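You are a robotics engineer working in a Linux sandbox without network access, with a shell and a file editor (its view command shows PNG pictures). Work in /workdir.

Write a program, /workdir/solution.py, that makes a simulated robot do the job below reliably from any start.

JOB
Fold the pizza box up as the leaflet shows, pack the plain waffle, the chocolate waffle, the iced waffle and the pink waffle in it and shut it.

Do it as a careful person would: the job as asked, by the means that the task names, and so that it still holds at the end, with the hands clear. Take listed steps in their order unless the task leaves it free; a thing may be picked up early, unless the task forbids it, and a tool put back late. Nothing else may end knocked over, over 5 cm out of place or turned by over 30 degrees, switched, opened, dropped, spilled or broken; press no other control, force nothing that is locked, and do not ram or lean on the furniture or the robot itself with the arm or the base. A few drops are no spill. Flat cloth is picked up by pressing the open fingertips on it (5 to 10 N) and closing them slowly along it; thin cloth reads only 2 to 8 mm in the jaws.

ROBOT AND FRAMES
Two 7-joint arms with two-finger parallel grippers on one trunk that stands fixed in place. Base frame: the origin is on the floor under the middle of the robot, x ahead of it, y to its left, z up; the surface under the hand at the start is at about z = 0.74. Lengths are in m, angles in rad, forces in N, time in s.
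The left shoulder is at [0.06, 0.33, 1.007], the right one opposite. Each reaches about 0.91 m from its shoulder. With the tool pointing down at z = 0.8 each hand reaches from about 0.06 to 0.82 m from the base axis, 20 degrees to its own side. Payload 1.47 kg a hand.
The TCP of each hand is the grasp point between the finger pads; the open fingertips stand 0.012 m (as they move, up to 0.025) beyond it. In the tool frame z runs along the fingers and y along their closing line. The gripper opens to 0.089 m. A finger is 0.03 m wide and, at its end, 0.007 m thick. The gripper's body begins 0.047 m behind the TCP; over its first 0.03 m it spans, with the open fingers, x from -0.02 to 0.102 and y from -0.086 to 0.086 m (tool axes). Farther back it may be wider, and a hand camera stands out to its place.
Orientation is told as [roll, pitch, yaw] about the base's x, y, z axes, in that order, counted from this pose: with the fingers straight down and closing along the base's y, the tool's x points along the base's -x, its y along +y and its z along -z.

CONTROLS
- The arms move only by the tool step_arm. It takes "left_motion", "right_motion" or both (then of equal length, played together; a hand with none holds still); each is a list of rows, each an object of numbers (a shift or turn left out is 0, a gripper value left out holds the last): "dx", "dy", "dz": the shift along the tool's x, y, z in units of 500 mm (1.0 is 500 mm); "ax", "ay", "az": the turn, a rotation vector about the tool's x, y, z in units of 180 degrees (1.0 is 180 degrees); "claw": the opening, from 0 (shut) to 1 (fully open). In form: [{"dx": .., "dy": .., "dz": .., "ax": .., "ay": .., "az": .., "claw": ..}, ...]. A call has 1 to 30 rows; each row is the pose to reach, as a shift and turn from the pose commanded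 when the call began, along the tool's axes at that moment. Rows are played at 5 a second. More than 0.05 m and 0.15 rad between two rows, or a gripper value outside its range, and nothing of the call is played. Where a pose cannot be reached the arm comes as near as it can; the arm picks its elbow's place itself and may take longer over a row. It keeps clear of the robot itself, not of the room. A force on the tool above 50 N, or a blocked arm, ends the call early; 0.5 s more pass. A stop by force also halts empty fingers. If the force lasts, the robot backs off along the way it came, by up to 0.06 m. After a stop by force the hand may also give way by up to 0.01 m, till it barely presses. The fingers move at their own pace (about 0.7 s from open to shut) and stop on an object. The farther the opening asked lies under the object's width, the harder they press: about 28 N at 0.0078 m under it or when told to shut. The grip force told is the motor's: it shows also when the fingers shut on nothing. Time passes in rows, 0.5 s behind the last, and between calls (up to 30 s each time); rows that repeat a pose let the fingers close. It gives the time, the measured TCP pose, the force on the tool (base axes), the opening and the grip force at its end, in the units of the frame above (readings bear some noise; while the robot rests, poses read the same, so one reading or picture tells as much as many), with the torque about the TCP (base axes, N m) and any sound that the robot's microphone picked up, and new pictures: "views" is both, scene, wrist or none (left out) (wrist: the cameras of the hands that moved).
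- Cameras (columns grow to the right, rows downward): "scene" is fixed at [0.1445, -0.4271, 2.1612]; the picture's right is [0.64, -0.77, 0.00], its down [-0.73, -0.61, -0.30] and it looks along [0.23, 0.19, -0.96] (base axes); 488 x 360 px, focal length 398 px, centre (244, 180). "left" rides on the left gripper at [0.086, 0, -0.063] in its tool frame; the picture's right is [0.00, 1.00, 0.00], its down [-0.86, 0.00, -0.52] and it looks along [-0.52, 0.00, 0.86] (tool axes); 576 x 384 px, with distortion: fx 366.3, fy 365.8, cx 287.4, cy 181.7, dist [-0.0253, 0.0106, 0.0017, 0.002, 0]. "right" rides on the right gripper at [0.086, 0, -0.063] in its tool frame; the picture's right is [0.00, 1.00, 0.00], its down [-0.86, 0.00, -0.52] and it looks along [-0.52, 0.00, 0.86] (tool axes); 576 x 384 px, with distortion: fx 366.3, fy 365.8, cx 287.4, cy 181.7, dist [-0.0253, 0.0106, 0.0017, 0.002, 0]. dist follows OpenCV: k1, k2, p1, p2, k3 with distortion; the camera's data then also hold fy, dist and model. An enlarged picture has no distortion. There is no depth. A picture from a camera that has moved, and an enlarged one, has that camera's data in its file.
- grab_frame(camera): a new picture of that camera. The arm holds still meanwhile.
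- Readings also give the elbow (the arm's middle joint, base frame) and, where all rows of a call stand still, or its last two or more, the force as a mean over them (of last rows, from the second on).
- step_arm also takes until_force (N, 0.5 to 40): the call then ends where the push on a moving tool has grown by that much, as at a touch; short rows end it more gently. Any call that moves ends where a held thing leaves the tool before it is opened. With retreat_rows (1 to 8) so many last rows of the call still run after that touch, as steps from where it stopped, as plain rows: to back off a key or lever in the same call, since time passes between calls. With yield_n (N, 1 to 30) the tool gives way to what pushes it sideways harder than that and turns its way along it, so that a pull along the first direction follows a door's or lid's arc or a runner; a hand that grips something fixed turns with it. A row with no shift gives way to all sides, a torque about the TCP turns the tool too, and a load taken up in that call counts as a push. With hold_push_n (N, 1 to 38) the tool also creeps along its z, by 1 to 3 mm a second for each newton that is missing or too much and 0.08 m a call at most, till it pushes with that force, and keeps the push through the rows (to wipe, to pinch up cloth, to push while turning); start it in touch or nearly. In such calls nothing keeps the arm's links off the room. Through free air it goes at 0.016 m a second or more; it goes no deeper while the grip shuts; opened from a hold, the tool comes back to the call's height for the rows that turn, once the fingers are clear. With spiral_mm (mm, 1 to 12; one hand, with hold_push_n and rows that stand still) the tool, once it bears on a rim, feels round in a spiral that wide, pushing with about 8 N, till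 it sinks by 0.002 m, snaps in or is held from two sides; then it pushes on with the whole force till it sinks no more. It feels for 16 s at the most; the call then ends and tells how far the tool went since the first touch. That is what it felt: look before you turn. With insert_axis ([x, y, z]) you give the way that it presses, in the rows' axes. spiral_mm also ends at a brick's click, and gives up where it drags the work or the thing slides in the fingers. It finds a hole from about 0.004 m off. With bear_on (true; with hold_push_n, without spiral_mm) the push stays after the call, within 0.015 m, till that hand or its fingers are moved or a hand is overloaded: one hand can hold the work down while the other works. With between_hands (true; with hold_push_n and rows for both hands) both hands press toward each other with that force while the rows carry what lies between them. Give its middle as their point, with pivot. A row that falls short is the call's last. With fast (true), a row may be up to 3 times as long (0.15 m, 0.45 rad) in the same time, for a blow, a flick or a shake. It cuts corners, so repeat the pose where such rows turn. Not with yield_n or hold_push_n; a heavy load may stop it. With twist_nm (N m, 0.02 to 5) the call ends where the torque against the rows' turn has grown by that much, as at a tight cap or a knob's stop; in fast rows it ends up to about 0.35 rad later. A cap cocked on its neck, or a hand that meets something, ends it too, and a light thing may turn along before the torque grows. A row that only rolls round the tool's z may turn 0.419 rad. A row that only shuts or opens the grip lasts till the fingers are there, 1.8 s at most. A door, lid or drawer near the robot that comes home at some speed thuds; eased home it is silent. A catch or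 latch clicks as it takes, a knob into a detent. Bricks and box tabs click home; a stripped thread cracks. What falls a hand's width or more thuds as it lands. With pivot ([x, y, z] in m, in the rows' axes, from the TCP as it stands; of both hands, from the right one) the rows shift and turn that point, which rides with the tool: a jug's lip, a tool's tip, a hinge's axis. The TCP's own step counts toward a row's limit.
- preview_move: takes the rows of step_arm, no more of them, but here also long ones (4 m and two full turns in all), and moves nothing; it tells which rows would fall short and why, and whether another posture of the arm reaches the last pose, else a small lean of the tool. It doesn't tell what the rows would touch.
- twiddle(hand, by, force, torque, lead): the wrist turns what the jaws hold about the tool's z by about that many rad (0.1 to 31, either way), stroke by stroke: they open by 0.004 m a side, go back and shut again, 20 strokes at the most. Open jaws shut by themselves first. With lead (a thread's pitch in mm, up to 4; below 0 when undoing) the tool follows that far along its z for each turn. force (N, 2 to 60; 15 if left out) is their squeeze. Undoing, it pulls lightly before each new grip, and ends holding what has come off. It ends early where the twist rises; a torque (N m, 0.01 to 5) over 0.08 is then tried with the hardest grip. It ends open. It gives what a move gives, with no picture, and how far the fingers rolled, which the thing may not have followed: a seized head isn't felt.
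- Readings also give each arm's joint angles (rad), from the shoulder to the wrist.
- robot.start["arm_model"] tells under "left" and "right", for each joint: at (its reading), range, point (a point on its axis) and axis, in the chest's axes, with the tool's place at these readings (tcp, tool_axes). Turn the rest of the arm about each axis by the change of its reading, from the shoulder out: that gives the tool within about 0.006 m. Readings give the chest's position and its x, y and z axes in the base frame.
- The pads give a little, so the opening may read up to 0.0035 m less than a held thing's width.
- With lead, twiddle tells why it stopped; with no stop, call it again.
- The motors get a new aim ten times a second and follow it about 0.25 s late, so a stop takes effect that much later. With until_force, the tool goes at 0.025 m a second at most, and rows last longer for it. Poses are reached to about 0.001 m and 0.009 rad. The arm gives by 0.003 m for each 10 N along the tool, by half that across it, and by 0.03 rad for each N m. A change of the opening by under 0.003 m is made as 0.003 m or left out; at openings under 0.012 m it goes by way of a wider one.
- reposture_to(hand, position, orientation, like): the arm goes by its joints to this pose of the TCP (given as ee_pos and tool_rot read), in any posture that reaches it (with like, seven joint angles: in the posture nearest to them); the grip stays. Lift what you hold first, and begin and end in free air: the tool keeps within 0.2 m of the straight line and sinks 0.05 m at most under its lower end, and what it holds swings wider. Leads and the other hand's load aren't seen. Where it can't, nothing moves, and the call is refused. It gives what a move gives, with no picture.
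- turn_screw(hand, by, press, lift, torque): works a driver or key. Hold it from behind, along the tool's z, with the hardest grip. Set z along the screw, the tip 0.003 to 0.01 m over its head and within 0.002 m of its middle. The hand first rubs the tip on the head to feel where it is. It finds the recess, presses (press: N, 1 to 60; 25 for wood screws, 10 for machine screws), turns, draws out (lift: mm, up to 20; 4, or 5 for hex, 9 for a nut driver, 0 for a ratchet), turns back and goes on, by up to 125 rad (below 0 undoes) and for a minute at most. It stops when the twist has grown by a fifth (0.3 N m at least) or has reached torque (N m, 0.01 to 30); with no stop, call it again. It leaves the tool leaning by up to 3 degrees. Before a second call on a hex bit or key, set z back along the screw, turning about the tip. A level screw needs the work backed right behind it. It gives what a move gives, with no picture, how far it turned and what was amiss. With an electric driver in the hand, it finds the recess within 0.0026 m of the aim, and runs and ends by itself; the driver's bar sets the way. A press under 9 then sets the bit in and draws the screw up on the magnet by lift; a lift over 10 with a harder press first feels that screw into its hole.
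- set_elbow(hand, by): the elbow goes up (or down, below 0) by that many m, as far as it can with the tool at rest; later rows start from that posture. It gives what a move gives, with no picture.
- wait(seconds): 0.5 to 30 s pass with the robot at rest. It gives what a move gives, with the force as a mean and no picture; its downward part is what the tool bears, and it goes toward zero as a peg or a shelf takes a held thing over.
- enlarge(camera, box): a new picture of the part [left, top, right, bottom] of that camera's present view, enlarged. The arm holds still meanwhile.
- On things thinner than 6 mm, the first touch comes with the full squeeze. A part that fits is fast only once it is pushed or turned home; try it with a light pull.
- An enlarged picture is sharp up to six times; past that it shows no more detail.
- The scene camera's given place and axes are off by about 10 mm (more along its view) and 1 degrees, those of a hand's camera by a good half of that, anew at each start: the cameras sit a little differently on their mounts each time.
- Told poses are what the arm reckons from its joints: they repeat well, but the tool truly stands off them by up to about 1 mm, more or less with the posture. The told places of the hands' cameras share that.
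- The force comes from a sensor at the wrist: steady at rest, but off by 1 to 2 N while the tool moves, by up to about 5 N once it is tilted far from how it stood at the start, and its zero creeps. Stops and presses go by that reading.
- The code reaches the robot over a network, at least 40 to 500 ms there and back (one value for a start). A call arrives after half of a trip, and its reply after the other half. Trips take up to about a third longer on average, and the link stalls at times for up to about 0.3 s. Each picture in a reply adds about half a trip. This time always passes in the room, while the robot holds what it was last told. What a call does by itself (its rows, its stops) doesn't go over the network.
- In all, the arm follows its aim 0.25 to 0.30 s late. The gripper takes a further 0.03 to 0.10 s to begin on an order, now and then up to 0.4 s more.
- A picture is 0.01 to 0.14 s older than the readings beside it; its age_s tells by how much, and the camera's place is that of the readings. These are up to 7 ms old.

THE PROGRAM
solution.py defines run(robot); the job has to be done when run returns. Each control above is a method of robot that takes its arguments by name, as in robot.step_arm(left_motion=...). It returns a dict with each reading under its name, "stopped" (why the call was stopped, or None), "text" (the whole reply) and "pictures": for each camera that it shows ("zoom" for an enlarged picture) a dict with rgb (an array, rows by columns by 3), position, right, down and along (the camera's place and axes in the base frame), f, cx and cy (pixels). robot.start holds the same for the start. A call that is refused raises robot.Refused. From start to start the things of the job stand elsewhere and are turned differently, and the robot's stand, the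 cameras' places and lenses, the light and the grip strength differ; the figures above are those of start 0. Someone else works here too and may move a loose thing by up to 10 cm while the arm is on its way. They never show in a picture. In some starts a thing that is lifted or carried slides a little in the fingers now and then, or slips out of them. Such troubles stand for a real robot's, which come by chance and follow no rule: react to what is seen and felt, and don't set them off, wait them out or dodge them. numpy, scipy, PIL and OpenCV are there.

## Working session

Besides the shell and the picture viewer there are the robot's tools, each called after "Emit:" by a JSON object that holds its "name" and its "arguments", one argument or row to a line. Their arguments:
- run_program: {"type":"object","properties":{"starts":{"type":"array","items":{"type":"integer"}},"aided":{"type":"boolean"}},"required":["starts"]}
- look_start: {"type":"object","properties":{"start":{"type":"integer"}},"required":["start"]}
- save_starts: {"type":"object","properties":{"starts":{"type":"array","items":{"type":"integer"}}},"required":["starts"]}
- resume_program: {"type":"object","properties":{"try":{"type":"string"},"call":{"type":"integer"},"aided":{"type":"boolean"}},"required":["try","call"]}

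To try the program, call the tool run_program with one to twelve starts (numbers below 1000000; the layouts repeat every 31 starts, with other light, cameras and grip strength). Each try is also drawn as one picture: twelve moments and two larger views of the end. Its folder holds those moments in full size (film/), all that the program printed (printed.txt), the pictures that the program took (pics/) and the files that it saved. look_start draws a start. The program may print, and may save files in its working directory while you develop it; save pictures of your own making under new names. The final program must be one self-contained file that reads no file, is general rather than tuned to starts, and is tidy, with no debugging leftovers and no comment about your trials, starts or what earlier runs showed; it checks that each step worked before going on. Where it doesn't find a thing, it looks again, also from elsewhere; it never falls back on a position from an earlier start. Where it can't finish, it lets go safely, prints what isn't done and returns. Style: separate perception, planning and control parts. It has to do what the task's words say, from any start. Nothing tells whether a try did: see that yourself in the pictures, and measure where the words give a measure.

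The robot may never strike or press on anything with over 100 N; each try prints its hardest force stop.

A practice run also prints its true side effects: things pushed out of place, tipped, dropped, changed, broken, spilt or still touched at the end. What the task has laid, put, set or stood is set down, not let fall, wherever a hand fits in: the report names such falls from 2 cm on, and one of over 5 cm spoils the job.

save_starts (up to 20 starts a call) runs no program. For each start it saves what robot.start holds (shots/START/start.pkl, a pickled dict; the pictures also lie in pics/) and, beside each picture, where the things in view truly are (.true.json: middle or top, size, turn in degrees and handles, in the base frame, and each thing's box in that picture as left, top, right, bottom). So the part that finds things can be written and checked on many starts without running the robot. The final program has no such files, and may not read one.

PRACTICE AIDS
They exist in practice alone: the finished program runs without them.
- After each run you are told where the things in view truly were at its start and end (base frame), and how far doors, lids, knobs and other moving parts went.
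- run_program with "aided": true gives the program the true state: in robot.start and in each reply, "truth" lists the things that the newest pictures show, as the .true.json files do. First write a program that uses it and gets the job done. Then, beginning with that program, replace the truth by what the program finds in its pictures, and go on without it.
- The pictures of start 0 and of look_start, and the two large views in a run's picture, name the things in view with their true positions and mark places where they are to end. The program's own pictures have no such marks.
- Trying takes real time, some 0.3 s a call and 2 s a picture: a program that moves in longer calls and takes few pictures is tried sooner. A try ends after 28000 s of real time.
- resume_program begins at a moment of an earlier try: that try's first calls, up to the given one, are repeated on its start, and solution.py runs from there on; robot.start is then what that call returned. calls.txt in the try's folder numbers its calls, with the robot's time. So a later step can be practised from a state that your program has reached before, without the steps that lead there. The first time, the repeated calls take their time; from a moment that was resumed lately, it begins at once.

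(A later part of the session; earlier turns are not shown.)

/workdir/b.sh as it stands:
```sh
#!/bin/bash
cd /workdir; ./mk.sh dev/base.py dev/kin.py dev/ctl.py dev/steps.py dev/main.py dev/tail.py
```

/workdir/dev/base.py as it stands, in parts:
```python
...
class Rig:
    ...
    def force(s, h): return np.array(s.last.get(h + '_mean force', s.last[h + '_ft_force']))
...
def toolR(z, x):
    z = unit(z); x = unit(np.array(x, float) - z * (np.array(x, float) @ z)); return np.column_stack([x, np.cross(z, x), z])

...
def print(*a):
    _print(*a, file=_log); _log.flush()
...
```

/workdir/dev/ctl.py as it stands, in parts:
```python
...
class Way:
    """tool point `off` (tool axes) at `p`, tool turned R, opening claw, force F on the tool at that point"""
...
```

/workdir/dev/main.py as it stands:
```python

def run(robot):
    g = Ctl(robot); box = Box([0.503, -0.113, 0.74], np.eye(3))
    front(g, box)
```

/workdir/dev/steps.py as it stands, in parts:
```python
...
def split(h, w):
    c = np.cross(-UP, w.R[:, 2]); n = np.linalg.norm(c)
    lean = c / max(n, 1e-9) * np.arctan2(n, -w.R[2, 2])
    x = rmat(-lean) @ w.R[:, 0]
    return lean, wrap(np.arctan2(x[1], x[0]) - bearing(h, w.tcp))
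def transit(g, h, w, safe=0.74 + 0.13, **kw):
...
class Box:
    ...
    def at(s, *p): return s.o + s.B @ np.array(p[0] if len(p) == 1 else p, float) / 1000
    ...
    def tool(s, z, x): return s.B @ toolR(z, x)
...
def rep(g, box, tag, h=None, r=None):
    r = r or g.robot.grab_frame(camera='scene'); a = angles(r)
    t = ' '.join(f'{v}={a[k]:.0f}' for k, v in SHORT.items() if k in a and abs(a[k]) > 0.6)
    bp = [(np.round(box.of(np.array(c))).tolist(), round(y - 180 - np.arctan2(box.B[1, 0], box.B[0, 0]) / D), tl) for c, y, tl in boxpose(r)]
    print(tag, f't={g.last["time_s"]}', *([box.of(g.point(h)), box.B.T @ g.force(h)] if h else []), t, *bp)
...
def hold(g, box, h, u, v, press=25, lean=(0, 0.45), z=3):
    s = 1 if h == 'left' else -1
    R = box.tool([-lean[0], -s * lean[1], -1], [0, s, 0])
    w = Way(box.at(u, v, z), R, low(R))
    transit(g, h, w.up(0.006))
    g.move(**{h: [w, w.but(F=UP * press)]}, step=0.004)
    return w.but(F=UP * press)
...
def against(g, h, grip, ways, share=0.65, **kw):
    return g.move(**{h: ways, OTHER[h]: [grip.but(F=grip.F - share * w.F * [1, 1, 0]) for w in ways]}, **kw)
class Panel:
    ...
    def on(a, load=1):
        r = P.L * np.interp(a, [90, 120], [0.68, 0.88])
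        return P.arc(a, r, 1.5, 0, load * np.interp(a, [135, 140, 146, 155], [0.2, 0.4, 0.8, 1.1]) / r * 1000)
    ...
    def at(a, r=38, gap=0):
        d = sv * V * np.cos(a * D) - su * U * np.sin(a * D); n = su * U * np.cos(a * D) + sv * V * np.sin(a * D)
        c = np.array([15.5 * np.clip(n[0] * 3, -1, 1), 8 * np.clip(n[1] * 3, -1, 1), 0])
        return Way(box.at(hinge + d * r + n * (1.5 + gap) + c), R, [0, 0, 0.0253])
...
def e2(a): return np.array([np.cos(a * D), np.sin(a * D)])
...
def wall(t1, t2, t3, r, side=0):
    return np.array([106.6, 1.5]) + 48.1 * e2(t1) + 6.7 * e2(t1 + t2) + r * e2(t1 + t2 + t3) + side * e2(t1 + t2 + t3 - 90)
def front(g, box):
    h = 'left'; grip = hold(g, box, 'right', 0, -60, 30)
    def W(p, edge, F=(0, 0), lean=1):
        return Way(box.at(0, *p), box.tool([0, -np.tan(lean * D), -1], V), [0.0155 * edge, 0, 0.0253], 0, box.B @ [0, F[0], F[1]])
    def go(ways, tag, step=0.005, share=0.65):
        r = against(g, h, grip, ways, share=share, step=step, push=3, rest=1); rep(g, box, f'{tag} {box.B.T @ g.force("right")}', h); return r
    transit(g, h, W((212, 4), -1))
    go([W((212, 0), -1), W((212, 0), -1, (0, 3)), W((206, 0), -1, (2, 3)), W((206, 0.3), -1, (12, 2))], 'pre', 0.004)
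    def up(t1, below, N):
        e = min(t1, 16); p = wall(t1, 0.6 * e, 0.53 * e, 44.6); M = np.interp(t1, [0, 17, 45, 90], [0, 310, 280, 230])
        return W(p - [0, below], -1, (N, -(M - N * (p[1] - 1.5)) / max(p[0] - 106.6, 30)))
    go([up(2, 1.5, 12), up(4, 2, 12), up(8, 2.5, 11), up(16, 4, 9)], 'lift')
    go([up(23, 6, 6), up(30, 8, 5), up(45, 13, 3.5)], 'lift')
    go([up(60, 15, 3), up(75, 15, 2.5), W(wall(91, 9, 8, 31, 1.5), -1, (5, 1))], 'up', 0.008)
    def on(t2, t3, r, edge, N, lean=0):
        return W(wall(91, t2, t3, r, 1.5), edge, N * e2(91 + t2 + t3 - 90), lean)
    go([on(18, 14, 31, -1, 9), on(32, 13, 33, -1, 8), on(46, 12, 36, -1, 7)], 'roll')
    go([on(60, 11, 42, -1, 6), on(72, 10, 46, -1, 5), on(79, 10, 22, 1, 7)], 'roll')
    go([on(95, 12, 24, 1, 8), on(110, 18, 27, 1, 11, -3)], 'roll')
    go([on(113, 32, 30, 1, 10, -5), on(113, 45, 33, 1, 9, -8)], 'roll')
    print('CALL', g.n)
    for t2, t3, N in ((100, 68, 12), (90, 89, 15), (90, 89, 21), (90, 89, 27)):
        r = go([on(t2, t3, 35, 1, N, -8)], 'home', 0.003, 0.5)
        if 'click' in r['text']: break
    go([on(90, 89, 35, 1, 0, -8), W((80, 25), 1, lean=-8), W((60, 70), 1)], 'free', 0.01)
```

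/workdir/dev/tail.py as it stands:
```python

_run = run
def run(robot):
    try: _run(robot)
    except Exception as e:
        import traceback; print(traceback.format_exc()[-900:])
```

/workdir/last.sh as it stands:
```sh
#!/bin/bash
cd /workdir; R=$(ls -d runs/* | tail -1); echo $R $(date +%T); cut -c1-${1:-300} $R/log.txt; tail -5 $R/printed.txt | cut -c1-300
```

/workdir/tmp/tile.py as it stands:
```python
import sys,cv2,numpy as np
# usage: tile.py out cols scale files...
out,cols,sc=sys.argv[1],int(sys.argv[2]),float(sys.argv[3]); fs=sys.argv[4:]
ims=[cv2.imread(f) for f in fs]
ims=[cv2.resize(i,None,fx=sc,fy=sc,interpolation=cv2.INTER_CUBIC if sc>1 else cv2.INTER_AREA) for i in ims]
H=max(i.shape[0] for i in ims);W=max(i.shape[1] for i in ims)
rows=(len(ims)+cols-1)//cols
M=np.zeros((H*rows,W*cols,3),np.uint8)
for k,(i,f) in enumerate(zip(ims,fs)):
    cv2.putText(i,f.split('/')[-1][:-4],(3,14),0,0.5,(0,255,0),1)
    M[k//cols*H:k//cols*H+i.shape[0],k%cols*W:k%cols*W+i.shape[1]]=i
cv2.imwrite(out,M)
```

Emit:
{"name": "resume_program", "arguments": {
  "try": "033_start21",
  "call": 59,
  "aided": true
}}

```text
start 21: the program ran to its end; ended at 183 s after 29 calls; force stops 0; side effects: picnic is still touched; picture: runs/035_start21/film.png
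truly, at the start (base frame, m): pizza box middle [0.503, -0.113, 0.741], turned 180.0 degrees; plain waffle middle [0.554, 0.261, 0.757], turned 6.0 degrees; pizza box inside top [0.503, -0.115, 0.743], turned 180.0 degrees; chocolate waffle middle [0.466, 0.256, 0.757], turned 1.0 degrees; iced waffle middle [0.547, 0.386, 0.757], turned -1.0 degrees; pink waffle middle [0.459, 0.381, 0.757], turned 5.0 degrees; pizza box right front ear middle [0.378, 0.02, 0.741], turned to -0.0 degrees (shut 90.0, open 0.0); waffle board middle [0.506, 0.321, 0.744], turned 3.0 degrees; pizza box right side middle [0.378, -0.113, 0.741], turned to 0.0 degrees (shut 90.0, open 0.0); pizza box front wall middle [0.503, 0.018, 0.741], turned to -0.0 degrees (shut 90.0, open 0.0); pizza box wall top middle [0.503, 0.045, 0.741], turned to 0.0 degrees (shut 90.0, open 0.0); pizza box inner wall middle [0.503, 0.072, 0.741], turned to 0.0 degrees (shut 90.0, open 0.0); pizza box right back ear middle [0.378, -0.243, 0.741], turned to 0.0 degrees (shut 90.0, open 0.0); pizza box back wall middle [0.503, -0.244, 0.741], turned to -0.0 degrees (shut 90.0, open 0.0); pizza box left front ear middle [0.629, 0.02, 0.741], turned to -0.0 degrees (shut 90.0, open 0.0); pizza box left side middle [0.629, -0.113, 0.741], turned to 0.0 degrees (shut 90.0, open 0.0)
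truly, at the end (base frame, m): pizza box middle [0.503, -0.114, 0.741], turned -180.0 degrees; plain waffle middle [0.554, 0.261, 0.757], turned 6.0 degrees; pizza box inside top [0.503, -0.116, 0.743], turned -180.0 degrees; chocolate waffle middle [0.466, 0.256, 0.757], turned 1.0 degrees; iced waffle middle [0.547, 0.386, 0.757], turned -1.0 degrees; pink waffle middle [0.459, 0.381, 0.757], turned 5.0 degrees; pizza box back wall middle [0.503, -0.245, 0.742], turned to 0.0 degrees (shut 90.0, open 0.0); pizza box right side middle [0.402, -0.114, 0.766], turned to 89.9 degrees (shut 90.0, open 0.0); pizza box right front ear middle [0.431, -0.01, 0.766], turned to 88.8 degrees (shut 90.0, open 0.0); pizza box left side middle [0.605, -0.114, 0.766], turned to 89.7 degrees (shut 90.0, open 0.0); pizza box left front ear middle [0.576, -0.01, 0.766], turned to 87.9 degrees (shut 90.0, open 0.0); pizza box front wall middle [0.503, 0.017, 0.742], turned to 0.0 degrees (shut 90.0, open 0.0); pizza box right back ear middle [0.384, -0.238, 0.765], turned to -41.2 degrees (shut 90.0, open 0.0); pizza box left back ear middle [0.623, -0.238, 0.765], turned to -41.1 degrees (shut 90.0, open 0.0); pizza box wall top middle [0.503, 0.044, 0.742], turned to 2.8 degrees (shut 90.0, open 0.0); pizza box inner wall middle [0.503, 0.071, 0.742], turned to -1.4 degrees (shut 90.0, open 0.0)
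truly, parts that move: pizza box right front ear turns from 90 (shut) to 0 (open) degrees: -0 at the start, -78.9 to 166.6 on the way, 88.8 at the end; pizza box right side turns from 90 (shut) to 0 (open) degrees: 0 at the start, 0 to 161.8 on the way, 89.9 at the end; pizza box front wall turns from 90 (shut) to 0 (open) degrees: -0 at the start, -0 to 10.2 on the way, 0 at the end; pizza box wall top turns from 90 (shut) to 0 (open) degrees: 0 at the start, 0 to 14.5 on the way, 2.8 at the end; pizza box inner wall turns from 90 (shut) to 0 (open) degrees: 0 at the start, -1.5 to 13.7 on the way, -1.4 at the end; pizza box right back ear turns from 90 (shut) to 0 (open) degrees: 0 at the start, -78.9 to 0 on the way, -41.2 at the end; pizza box back wall turns from 90 (shut) to 0 (open) degrees: -0 at the start, -0 to -0 on the way, 0 at the end; pizza box left front ear turns from 90 (shut) to 0 (open) degrees: -0 at the start, -78.9 to 164.8 on the way, 87.9 at the end
```

```bash
cd /workdir; ./last.sh 250 | grep -v "^  File\|^    " | sed 's/LB=-4. RB=-4. //'
```

```text
runs/035_start21 22:33:45
pre [ 0.5 -7.  29.7] t=148.9 [ -0.7 206.8  -0.5] [-0.7 15.3  1.7] LS=90 RS=90 LF=88 RF=89 ([0.0, 0.0, 1.0], -360, 0)
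lift [-0.3 -6.1 30.1] t=152.3 [ -0.4 195.5  39.9] [-0.6 10.9  2.7] LS=90 RS=90 LF=88 RF=89 FW=10 WT=14 IW=14 ([0.0, 0.0, 1.0], -360, 0)
lift [-0.3 -2.6 29.8] t=155.9 [ -0.6 160.7  69. ] [-0.2  0.1 -0.3] LS=90 RS=90 LF=88 RF=89 WT=3 IW=-2 ([0.0, 0.0, 1.0], -360, 0)
up [-0.4 -2.9 29.9] t=159.4 [-1.8 92.1 86.6] [0.  0.6 0. ] LS=90 RS=90 LF=88 RF=89 WT=3 IW=-2 ([0.0, 0.0, 1.0], -360, 0)
roll [-0.4 -2.7 29.7] t=162.2 [-2.4 69.  71.1] [-0.1  0.3 -0.2] LS=90 RS=90 LF=88 RF=89 WT=3 IW=-2 ([0.0, 0.0, 1.0], -360, 0)
roll [-0.2  0.3 29.4] t=165.4 [-1.4 77.9 48.2] [0.2 0.4 0.2] LS=90 RS=90 LF=88 RF=89 WT=3 IW=-2 ([0.0, 0.0, 1.0], -360, 0)
roll [-0.8  4.2 29.3] t=167.8 [-0.8 85.4 25.2] [-0.1  0.  -0.4] LS=90 RS=90 LF=88 RF=89 WT=3 IW=-2 ([0.0, 0.0, 1.0], -360, 0)
roll [ 1.3  5.4 27.9] t=170.0 [ 0.4 94.2 14.4] [-0.3  0.6 -0.2] LS=90 RS=90 LF=88 RF=89 WT=3 IW=-2 ([0.0, 0.0, 1.0], -360, 0)
CALL 11
home [ 0.5  6.  28.4] t=171.7 [  1.3 101.9  11.5] [-0.1  0.2 -0.1] LS=90 RS=90 LF=88 RF=89 WT=3 IW=-2 ([0.0, 0.0, 1.0], -360, 0)
home [-1.5  6.8 31. ] t=173.7 [  2.3 110.3  13.1] [0.5 0.  0.1] LS=90 RS=90 LF=88 RF=89 WT=3 IW=-2 ([0.0, 0.0, 1.0], -360, 0)
home [-0.8  9.8 30.5] t=175.5 [  3.2 116.   11.2] [ 0.  -0.2  0. ] LS=90 RS=90 LF=88 RF=89 WT=3 IW=-2 ([0.0, -1.0, 1.0], -360, 0)
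home [ 0.1 11.8 29.6] t=177.3 [  4.  121.6  11.2] [ 0.4  0.2 -0.6] LS=90 RS=90 LF=88 RF=89 WT=3 IW=-2 ([0.0, -1.0, 1.0], -360, 0)
free [-0.6 -1.6 29.6] t=182.3 [-0.6 59.9 70.9] [ 0.  -0.3 -0.4] LS=90 RS=90 LF=88 RF=89 WT=3 IW=-1 ([0.0, -1.0, 1.0], -360, 0)
```

```bash
cd /workdir; python3 - <<'E'
s=open('dev/steps.py').read()
a=s.index("    def up(t1, below, N):"); b=s.index("    def on(t2, t3, r, edge")
s=s[:a]+'''    go([W((205.8, 5), -1, (12, 1), 3), W((204.8, 10), -1, (11, 1), 12), W((201.5, 17), -1, (9, 0), 28)], 'lift')
    go([W((181, 18), -1, (7, 0), 30)], 'lift')
    go([W((165, 30), -1, (5, 0), 30), W(wall(45, 3, 2, 10, 1.5), -1, (4, -3), 30)], 'lift', 0.008)
    go([W(wall(70, 3, 2, 15, 1.5), -1, (4, -1), 15), W(wall(91, 5, 4, 22, 1.5), -1, (4, 0), 5), W(wall(91, 9, 8, 31, 1.5), -1, (5, 1))], 'up', 0.008)
'''+s[b:]
open('dev/steps.py','w').write(s)
E
./b.sh
```

```text
(no output)
```

Emit:
{"name": "resume_program", "arguments": {
  "try": "033_start21",
  "call": 59,
  "aided": true
}}

```text
start 21: the program ran to its end; ended at 184 s after 31 calls; force stops 0; side effects: picnic is still touched; picture: runs/036_start21/film.png
truly, at the start (base frame, m): pizza box middle [0.503, -0.113, 0.741], turned 180.0 degrees; plain waffle middle [0.554, 0.261, 0.757], turned 6.0 degrees; pizza box inside top [0.503, -0.115, 0.743], turned 180.0 degrees; chocolate waffle middle [0.466, 0.256, 0.757], turned 1.0 degrees; iced waffle middle [0.547, 0.386, 0.757], turned -1.0 degrees; pink waffle middle [0.459, 0.381, 0.757], turned 5.0 degrees; pizza box right front ear middle [0.378, 0.02, 0.741], turned to -0.0 degrees (shut 90.0, open 0.0); waffle board middle [0.506, 0.321, 0.744], turned 3.0 degrees; pizza box right side middle [0.378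, -0.113, 0.741], turned to 0.0 degrees (shut 90.0, open 0.0); pizza box front wall middle [0.503, 0.018, 0.741], turned to -0.0 degrees (shut 90.0, open 0.0); pizza box wall top middle [0.503, 0.045, 0.741], turned to 0.0 degrees (shut 90.0, open 0.0); pizza box inner wall middle [0.503, 0.072, 0.741], turned to 0.0 degrees (shut 90.0, open 0.0); pizza box right back ear middle [0.378, -0.243, 0.741], turned to 0.0 degrees (shut 90.0, open 0.0); pizza box back wall middle [0.503, -0.244, 0.741], turned to -0.0 degrees (shut 90.0, open 0.0); pizza box left front ear middle [0.629, 0.02, 0.741], turned to -0.0 degrees (shut 90.0, open 0.0); pizza box left side middle [0.629, -0.113, 0.741], turned to 0.0 degrees (shut 90.0, open 0.0)
truly, at the end (base frame, m): pizza box middle [0.505, -0.121, 0.741], turned 179.0 degrees; plain waffle middle [0.554, 0.261, 0.757], turned 6.0 degrees; chocolate waffle middle [0.466, 0.256, 0.757], turned 1.0 degrees; iced waffle middle [0.547, 0.386, 0.757], turned -1.0 degrees; pink waffle middle [0.459, 0.381, 0.757], turned 5.0 degrees; pizza box back wall middle [0.503, -0.252, 0.742], turned to 0.0 degrees (shut 90.0, open 0.0); pizza box right front ear middle [0.435, -0.017, 0.766], turned to 88.7 degrees (shut 90.0, open 0.0); pizza box right side middle [0.404, -0.12, 0.766], turned to 89.8 degrees (shut 90.0, open 0.0); pizza box left front ear middle [0.579, -0.018, 0.766], turned to 87.9 degrees (shut 90.0, open 0.0); pizza box left side middle [0.607, -0.123, 0.766], turned to 89.6 degrees (shut 90.0, open 0.0); pizza box front wall middle [0.507, 0.009, 0.742], turned to 1.0 degrees (shut 90.0, open 0.0); pizza box right back ear middle [0.384, -0.243, 0.765], turned to -41.2 degrees (shut 90.0, open 0.0); pizza box left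 back ear middle [0.623, -0.247, 0.765], turned to -41.1 degrees (shut 90.0, open 0.0); pizza box wall top middle [0.508, 0.037, 0.742], turned to 0.3 degrees (shut 90.0, open 0.0); pizza box inner wall middle [0.508, 0.058, 0.757], turned to 38.2 degrees (shut 90.0, open 0.0); pizza box lid middle [0.501, -0.378, 0.742], turned to -0.0 degrees (shut 90.0, open 0.0)
truly, parts that move: pizza box right front ear turns from 90 (shut) to 0 (open) degrees: -0 at the start, -0 to 88.8 on the way, 88.7 at the end; pizza box right side turns from 90 (shut) to 0 (open) degrees: 0 at the start, 0 to 89.9 on the way, 89.8 at the end; pizza box front wall turns from 90 (shut) to 0 (open) degrees: -0 at the start, -0 to 3.5 on the way, 1 at the end; pizza box wall top turns from 90 (shut) to 0 (open) degrees: 0 at the start, 0 to 11.9 on the way, 0.3 at the end; pizza box inner wall turns from 90 (shut) to 0 (open) degrees: 0 at the start, 0 to 75.4 on the way, 38.2 at the end; pizza box right back ear turns from 90 (shut) to 0 (open) degrees: 0 at the start, -41.2 to 0 on the way, -41.2 at the end; pizza box back wall turns from 90 (shut) to 0 (open) degrees: -0 at the start, -0 to -0 on the way, 0 at the end; pizza box left front ear turns from 90 (shut) to 0 (open) degrees: -0 at the start, -0 to 87.9 on the way, 87.9 at the end
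```

```bash
cd /workdir; ./last.sh 250 | grep -v "^  File\|^    " | sed 's/LB=-4. RB=-4. //'
```

```text
runs/036_start21 22:39:42
pre [ 0.4 -7.1 29.3] t=148.9 [ -1.2 206.8  -0.4] [-2.  14.7  2. ] LS=90 RS=90 LF=88 RF=89 ([0.0, 0.0, 1.0], -360, 0)
lift [-0.5 -6.5 29.9] t=151.5 [ -0.3 203.1  18.2] [-1.9 13.3  1.4] LS=90 RS=90 LF=88 RF=89 FW=4 WT=7 IW=7 ([1.0, -1.0, 1.0], 0, 0)
lift [ -0.7 -10.5  30.3] t=153.7 [  4.  194.8  21.2] [-1.9 25.9  7.8] LS=90 RS=90 LF=88 RF=89 WT=12 IW=13 ([2.0, -7.0, 1.0], -1, 0)
lift [ -0.9 -11.2  30.6] t=156.3 [  0.9 150.3  51.4] [0.3 3.2 2. ] LS=90 RS=90 LF=88 RF=89 WT=10 IW=75 ([2.0, -10.0, 1.0], -1, 0)
up [ -0.6 -10.4  30.4] t=160.2 [-1.3 92.7 87. ] [-0.1  0.1 -0.5] LS=90 RS=90 LF=88 RF=89 FW=1 IW=38 ([2.0, -9.0, 1.0], -1, 0)
roll [-0.3 -9.4 30.2] t=162.9 [-2.8 68.6 70.7] [-0.6  0.3 -0.3] LS=90 RS=90 LF=88 RF=89 FW=1 IW=38 ([2.0, -9.0, 1.0], -1, 0)
roll [ 1.  -7.1 29.3] t=166.1 [-1.7 78.2 48. ] [-0.4  0.2  0.1] LS=90 RS=90 LF=88 RF=89 FW=1 IW=38 ([2.0, -9.0, 1.0], -1, 0)
roll [ 0.  -2.3 29. ] t=168.5 [-0.9 84.9 25.2] [0.1 0.  0. ] LS=90 RS=90 LF=88 RF=89 FW=1 IW=38 ([2.0, -9.0, 1.0], -1, 0)
roll [ 0.  -2.4 29.2] t=170.7 [ 0.5 94.2 13.8] [-0.1 -0.1 -0.3] LS=90 RS=90 LF=88 RF=89 FW=1 IW=38 ([2.0, -9.0, 1.0], -1, 0)
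CALL 12
home [ 0.9 -0.3 28.5] t=172.5 [  1.7 102.4  11.5] [-0.4  0.1  0.1] LS=90 RS=90 LF=88 RF=89 FW=1 IW=38 ([2.0, -9.0, 1.0], -1, 0)
home [ 0.3  0.7 28.6] t=174.5 [  2.6 111.2  13.1] [-0.1  0.1 -0.5] LS=90 RS=90 LF=88 RF=89 FW=1 IW=38 ([2.0, -9.0, 1.0], -1, 0)
home [-0.8  3.3 31. ] t=176.3 [  3.8 115.8  11.5] [ 0.  -0.3  0. ] LS=90 RS=90 LF=88 RF=89 FW=1 IW=38 ([2.0, -9.0, 1.0], -1, 0)
home [-0.8  6.1 30.6] t=178.0 [  4.2 121.5  10.5] [-0.3  0.1 -0.4] LS=90 RS=90 LF=88 RF=89 FW=1 IW=38 ([2.0, -9.0, 1.0], -1, 0)
free [ 0.3 -6.4 29.5] t=183.0 [ 0.1 60.2 71. ] [-0.1 -0.2  0. ] LS=90 RS=90 LF=88 RF=89 FW=1 IW=38 ([2.0, -8.0, 1.0], -1, 0)
```

```bash
cd /workdir; python3 - <<'E'
s=open('dev/steps.py').read()
a=s.index("def front(g, box):")
s=s[:a]+'''def front(g, box):
    h = 'left'; grip = hold(g, box, 'right', 0, -50, 30); HALF = 6.3
    def W(p, edge, F=(0, 0), lean=1):
        return Way(box.at(0, *p), box.tool([0, -np.tan(lean * D), -1], U), [0, -edge * HALF / 1000, 0.0253], 0, box.B @ [0, F[0], F[1]])
    def go(ways, tag, step=0.005, share=0.65):
        r = against(g, h, grip, ways, share=share, step=step, push=3, rest=1); rep(g, box, f'{tag} {box.B.T @ g.force("right")}', h); return r
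    transit(g, h, W((212, 4), -1))
    go([W((212, 0), -1), W((212, 0), -1, (0, 3)), W((206, 0), -1, (2, 3)), W((206, 0), -1, (9, 3)), W((206, 0.3), -1, (18, 2))], 'pre', 0.004)
    def lifted(b):
        t2 = min(b / 2, 14 - max(b - 28, 0) * 0.15)
        return W(wall(0, t2, b - t2, 44.6, 1.2), -1, 18 * e2(b) + 6.6 * min(b / 30, 1) * e2(b - 90))
    go([lifted(b) for b in (4, 10, 18, 28, 38, 48, 58)], 'lift', 0.003)
    go([W((208, 34), -1), W((212, 7), -1, lean=25)], 'off', 0.008)
    ways = []
    for t1, t2, t3 in ((0, 0, 22), (8, 5, 31), (18, 7, 36), (30, 7, 38)):
        p = wall(t1, t2, t3, 45, 1.5) - 12 * e2(max(t1 + t2 + t3, 72)); p[1] = max(p[1], 7)
        ways.append(W(p, -1, (2.5 * (t1 > 0), -1.5 * (t1 > 0)), 25))
    go(ways, 'A')
    def on(t1, t2, t3, r, N, lean):
        n = e2(t1 + t2 + t3 - 90)
        return W(wall(t1, t2, t3, r, 1.5 + HALF * abs(n @ e2(-lean))), 0, N * n, lean)
    go([on(48, 8, 38, 25, 4, 20), on(70, 8, 38, 18, 4, 12), on(91, 10, 38, 12, 7, 5)], 'up', 0.007)
    go([on(91, 18, 42, 11, 17, 3), on(91, 35, 42, 12, 16, 0)], 'roll', 0.003)
    go([on(91, 50, 40, 16, 13, 0), on(91, 70, 38, 22, 11, -3)], 'roll', 0.004)
    go([on(91, 90, 38, 27, 9, -8), on(91, 110, 40, 31, 9, -12)], 'roll', 0.004)
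    print('CALL', g.n)
    for t2, t3, N in ((113, 45, 9), (100, 68, 12), (90, 89, 15), (90, 89, 21), (90, 89, 27)):
        r = go([on(91, t2, t3, 35, N, -18)], 'home', 0.003, 0.5)
        if 'click' in r['text']: break
    go([on(91, 90, 89, 35, 0, -18), W((80, 25), 0, lean=-15), W((60, 70), 0)], 'free', 0.01)
'''
open('dev/steps.py','w').write(s)
E
./b.sh; python3 -c "
exec(open('dev/base.py').read().split('_log =')[0]); print(toolR([0,0,-1],[1,0,0]))"
```

```text
[[ 1.  0.  0.]
 [ 0. -1.  0.]
 [ 0.  0. -1.]]
```

Emit:
{"name": "resume_program", "arguments": {
  "try": "033_start21",
  "call": 59,
  "aided": true
}}

```text
start 21: the program ran to its end; ended at 180 s after 24 calls; force stops 1, the hardest at 50 N; side effects: picnic is still touched; picnic inner is still touched; picture: runs/037_start21/film.png
truly, at the start (base frame, m): pizza box middle [0.503, -0.113, 0.741], turned 180.0 degrees; plain waffle middle [0.554, 0.261, 0.757], turned 6.0 degrees; pizza box inside top [0.503, -0.115, 0.743], turned 180.0 degrees; chocolate waffle middle [0.466, 0.256, 0.757], turned 1.0 degrees; iced waffle middle [0.547, 0.386, 0.757], turned -1.0 degrees; pink waffle middle [0.459, 0.381, 0.757], turned 5.0 degrees; pizza box right front ear middle [0.378, 0.02, 0.741], turned to -0.0 degrees (shut 90.0, open 0.0); waffle board middle [0.506, 0.321, 0.744], turned 3.0 degrees; pizza box right side middle [0.378, -0.113, 0.741], turned to 0.0 degrees (shut 90.0, open 0.0); pizza box front wall middle [0.503, 0.018, 0.741], turned to -0.0 degrees (shut 90.0, open 0.0); pizza box wall top middle [0.503, 0.045, 0.741], turned to 0.0 degrees (shut 90.0, open 0.0); pizza box inner wall middle [0.503, 0.072, 0.741], turned to 0.0 degrees (shut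 90.0, open 0.0); pizza box right back ear middle [0.378, -0.243, 0.741], turned to 0.0 degrees (shut 90.0, open 0.0); pizza box back wall middle [0.503, -0.244, 0.741], turned to -0.0 degrees (shut 90.0, open 0.0); pizza box left front ear middle [0.629, 0.02, 0.741], turned to -0.0 degrees (shut 90.0, open 0.0); pizza box left side middle [0.629, -0.113, 0.741], turned to 0.0 degrees (shut 90.0, open 0.0)
truly, at the end (base frame, m): pizza box middle [0.504, -0.106, 0.741], turned 180.0 degrees; plain waffle middle [0.554, 0.261, 0.757], turned 6.0 degrees; chocolate waffle middle [0.466, 0.256, 0.757], turned 1.0 degrees; iced waffle middle [0.547, 0.386, 0.757], turned -1.0 degrees; pink waffle middle [0.459, 0.381, 0.757], turned 5.0 degrees; pizza box inner wall middle [0.504, -0.014, 0.778], turned to 131.5 degrees (shut 90.0, open 0.0); pizza box wall top middle [0.504, 0.002, 0.793], turned to 11.2 degrees (shut 90.0, open 0.0); pizza box front wall middle [0.504, 0.002, 0.766], turned to 88.3 degrees (shut 90.0, open 0.0); pizza box back wall middle [0.503, -0.236, 0.741], turned to -0.0 degrees (shut 90.0, open 0.0); pizza box left front ear middle [0.576, -0.002, 0.766], turned to 89.5 degrees (shut 90.0, open 0.0); pizza box right front ear middle [0.431, -0.002, 0.765], turned to 89.5 degrees (shut 90.0, open 0.0); pizza box right side middle [0.402, -0.105, 0.766], turned to 90.1 degrees (shut 90.0, open 0.0); pizza box left side middle [0.605, -0.106, 0.766], turned to 90.0 degrees (shut 90.0, open 0.0); pizza box right back ear middle [0.384, -0.229, 0.766], turned to -41.2 degrees (shut 90.0, open 0.0); pizza box left back ear middle [0.623, -0.229, 0.765], turned to -41.1 degrees (shut 90.0, open 0.0); pizza box lid middle [0.503, -0.362, 0.741],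 turned to 0.0 degrees (shut 90.0, open 0.0)
truly, parts that move: pizza box right front ear turns from 90 (shut) to 0 (open) degrees: -0 at the start, -0 to 90 on the way, 89.5 at the end; pizza box right side turns from 90 (shut) to 0 (open) degrees: 0 at the start, 0 to 90.1 on the way, 90.1 at the end; pizza box front wall turns from 90 (shut) to 0 (open) degrees: -0 at the start, -0 to 90.6 on the way, 88.3 at the end; pizza box wall top turns from 90 (shut) to 0 (open) degrees: 0 at the start, 0 to 17.5 on the way, 11.2 at the end; pizza box inner wall turns from 90 (shut) to 0 (open) degrees: 0 at the start, 0 to 138.1 on the way, 131.5 at the end; pizza box right back ear turns from 90 (shut) to 0 (open) degrees: 0 at the start, -41.2 to 0 on the way, -41.2 at the end; pizza box back wall turns from 90 (shut) to 0 (open) degrees: -0 at the start, -0 to -0 on the way, -0 at the end; pizza box left front ear turns from 90 (shut) to 0 (open) degrees: -0 at the start, -0 to 90 on the way, 89.5 at the end
```

```bash
cd /workdir; ./last.sh 250 | grep -v "^  File\|^    " | sed 's/LB=-4. RB=-4. //'
```

```text
runs/037_start21 22:44:46
pre [ -0.8 -11.   29.2] t=148.6 [ -1.  205.3  -0.3] [-1.  19.2  0.2] LS=90 RS=90 LF=88 RF=89 ([0.0, 0.0, 1.0], -360, 0)
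lift [ 0.6 -8.6 27.9] t=153.8 [ -0.9 181.3  40.6] [-0.2 10.6 11. ] LS=90 RS=90 LF=88 RF=89 WT=13 IW=49 ([0.0, 0.0, 1.0], 0, 0)
off [ 1.1  0.2 26.9] t=157.7 [ -0.3 211.3   7.3] [-0.6  0.3  0. ] LS=90 RS=90 LF=88 RF=89 WT=2 IW=22 ([0.0, 0.0, 1.0], 0, 0)
A [ 0.3 -1.7 27.5] t=162.7 [  0.  161.2  63.5] [-0.7  2.1 -0.8] LS=90 RS=90 LF=88 RF=89 FW=34 WT=10 IW=38 ([0.0, 0.0, 1.0], 0, 0)
up [ 0.4 -1.6 27.5] t=166.7 [-0.8 94.9 70. ] [0.6 1.  5.1] LS=90 RS=90 LF=89 RF=89 FW=79 WT=15 IW=55 ([0.0, 0.0, 1.0], 0, 0)
roll [ 0.3 -1.6 27.3] t=169.4 [-2.4 89.6 55.6] [1.5 1.2 5.8] LS=90 RS=90 LF=89 RF=89 FW=80 WT=15 IW=86 ([0.0, 0.0, 1.0], 0, 0)
roll [ 0.7  3.  28.1] t=171.8 [-2.1 79.9 44.6] [-0.5 -0.1  6.2] LS=90 RS=90 LF=90 RF=90 FW=90 WT=15 IW=104 ([0.0, 0.0, 1.0], 0, 0)
roll [ 0.8  5.9 27.8] t=174.8 [ 0.4 80.8 24.4] [-0.8 -4.2  6.9] LS=90 RS=90 LF=90 RF=90 FW=90 WT=14 IW=137 ([0.0, 0.0, 1.0], 0, 0)
CALL 11
home [ 0.1  4.3 28.2] t=176.8 [ 0.5 81.5 21. ] [-0.7 -6.6  9.3] LS=90 RS=90 LF=90 RF=90 FW=90 WT=15 IW=138 ([0.0, 0.0, 1.0], 0, 0)
home [ 0.8  6.3 27.7] t=178.5 [ 0.4 82.1 20.4] [  0.4 -13.9   8.5] LS=90 RS=90 LF=90 RF=90 FW=91 WT=18 IW=138 ([0.0, 0.0, 1.0], 0, 0)
  note: ['stopped in row 4 (right hand): the force on the tool passed its limit at 50 N (the readings are from after the stop); the commanded pose is now the measured one']
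solution.py", line 410, in run
<run_path>.Stop
```

```bash
cd /workdir; python3 - <<'E'
import pickle,numpy as np
np.set_printoptions(precision=3,suppress=True,linewidth=200)
for run in ('037','034'):
  for r in pickle.load(open(f'runs/{run}_start21/rec.pkl','rb'))[-4:]:
    for h in ('left','right'): print(run,h,np.array(r[h]['q']),r[h]['pose'][0],(r[h]['cmd'][0]-r[h]['pose'][0])*1000,r[h]['F'])
E
python3 tmp/tile.py tmp/a.png 2 1.3 $(ls runs/037*/film/*.png | tail -2)
```

```text
037 left [ 1.206  0.771 -0.585  1.585  0.272  1.047  0.579] [ 0.503 -0.038  0.789] [ 0.173  6.013 -5.902] [-0.8 -4.2  6.9]
037 right [0.253 0.34  0.002 2.269 0.822 0.579 1.112] [ 0.502 -0.16   0.771] [ -7.643  -4.421 -17.338] [ 0.8  5.9 27.8]
037 left [ 1.216  0.846 -0.597  1.482  0.218  1.145  0.63 ] [ 0.503 -0.039  0.785] [ 0.572  7.545 -8.294] [-0.7 -6.6  9.3]
037 right [0.255 0.342 0.    2.269 0.817 0.579 1.117] [ 0.502 -0.16   0.771] [ -7.846  -3.846 -17.288] [ 0.1  4.3 28.2]
037 left [ 1.216  0.841 -0.595  1.494  0.218  1.134  0.625] [ 0.503 -0.039  0.784] [ 1.483 14.222 -8.9  ] [  0.4 -13.9   8.5]
037 right [0.253 0.34  0.002 2.269 0.822 0.579 1.112] [ 0.502 -0.16   0.771] [ -7.556  -4.992 -17.38 ] [ 0.8  6.3 27.7]
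037 left [ 1.215  0.829 -0.592  1.506  0.215  1.124  0.62 ] [ 0.504 -0.038  0.786] [0. 0. 0.] [ 0.2 -1.2  3.1]
037 right [0.25  0.34  0.003 2.267 0.822 0.586 1.108] [ 0.503 -0.16   0.772] [0. 0. 0.] [-0.6 -1.2  3.5]
034 left [ 1.164  0.798 -0.52   1.517  0.143  1.115  0.663] [ 0.503 -0.035  0.788] [  2.85   22.216 -12.421] [ -1.74 -22.99  12.89]
034 right [ 0.241  0.337 -0.005  2.274  0.817  0.585  1.1  ] [ 0.503 -0.169  0.771] [-10.003  -8.199 -22.038] [ 0.26  9.45 36.11]
034 left [ 1.162  0.798 -0.518  1.522  0.143  1.112  0.663] [ 0.503 -0.033  0.786] [  3.966  25.623 -11.841] [ -1.13 -27.3   10.89]
034 right [ 0.243  0.339 -0.007  2.272  0.812  0.588  1.108] [ 0.503 -0.169  0.771] [ -9.873 -10.609 -22.183] [ 0.44 12.31 35.87]
034 left [ 1.161  0.801 -0.518  1.524  0.14   1.112  0.665] [ 0.504 -0.031  0.784] [  4.983  28.83  -11.061] [ -0.67 -31.51   7.86]
034 right [ 0.239  0.339 -0.005  2.271  0.815  0.592  1.103] [ 0.503 -0.169  0.771] [ -9.543 -12.917 -22.327] [ 0.08 15.26 36.02]
034 left [ 1.157  0.799 -0.513  1.524  0.136  1.114  0.665] [ 0.503 -0.031  0.784] [0. 0. 0.] [ -0.49 -35.62   8.31]
034 right [ 0.241  0.333 -0.005  2.276  0.815  0.583  1.103] [ 0.504 -0.17   0.772] [0. 0. 0.] [-0.25 16.39 37.76]
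```

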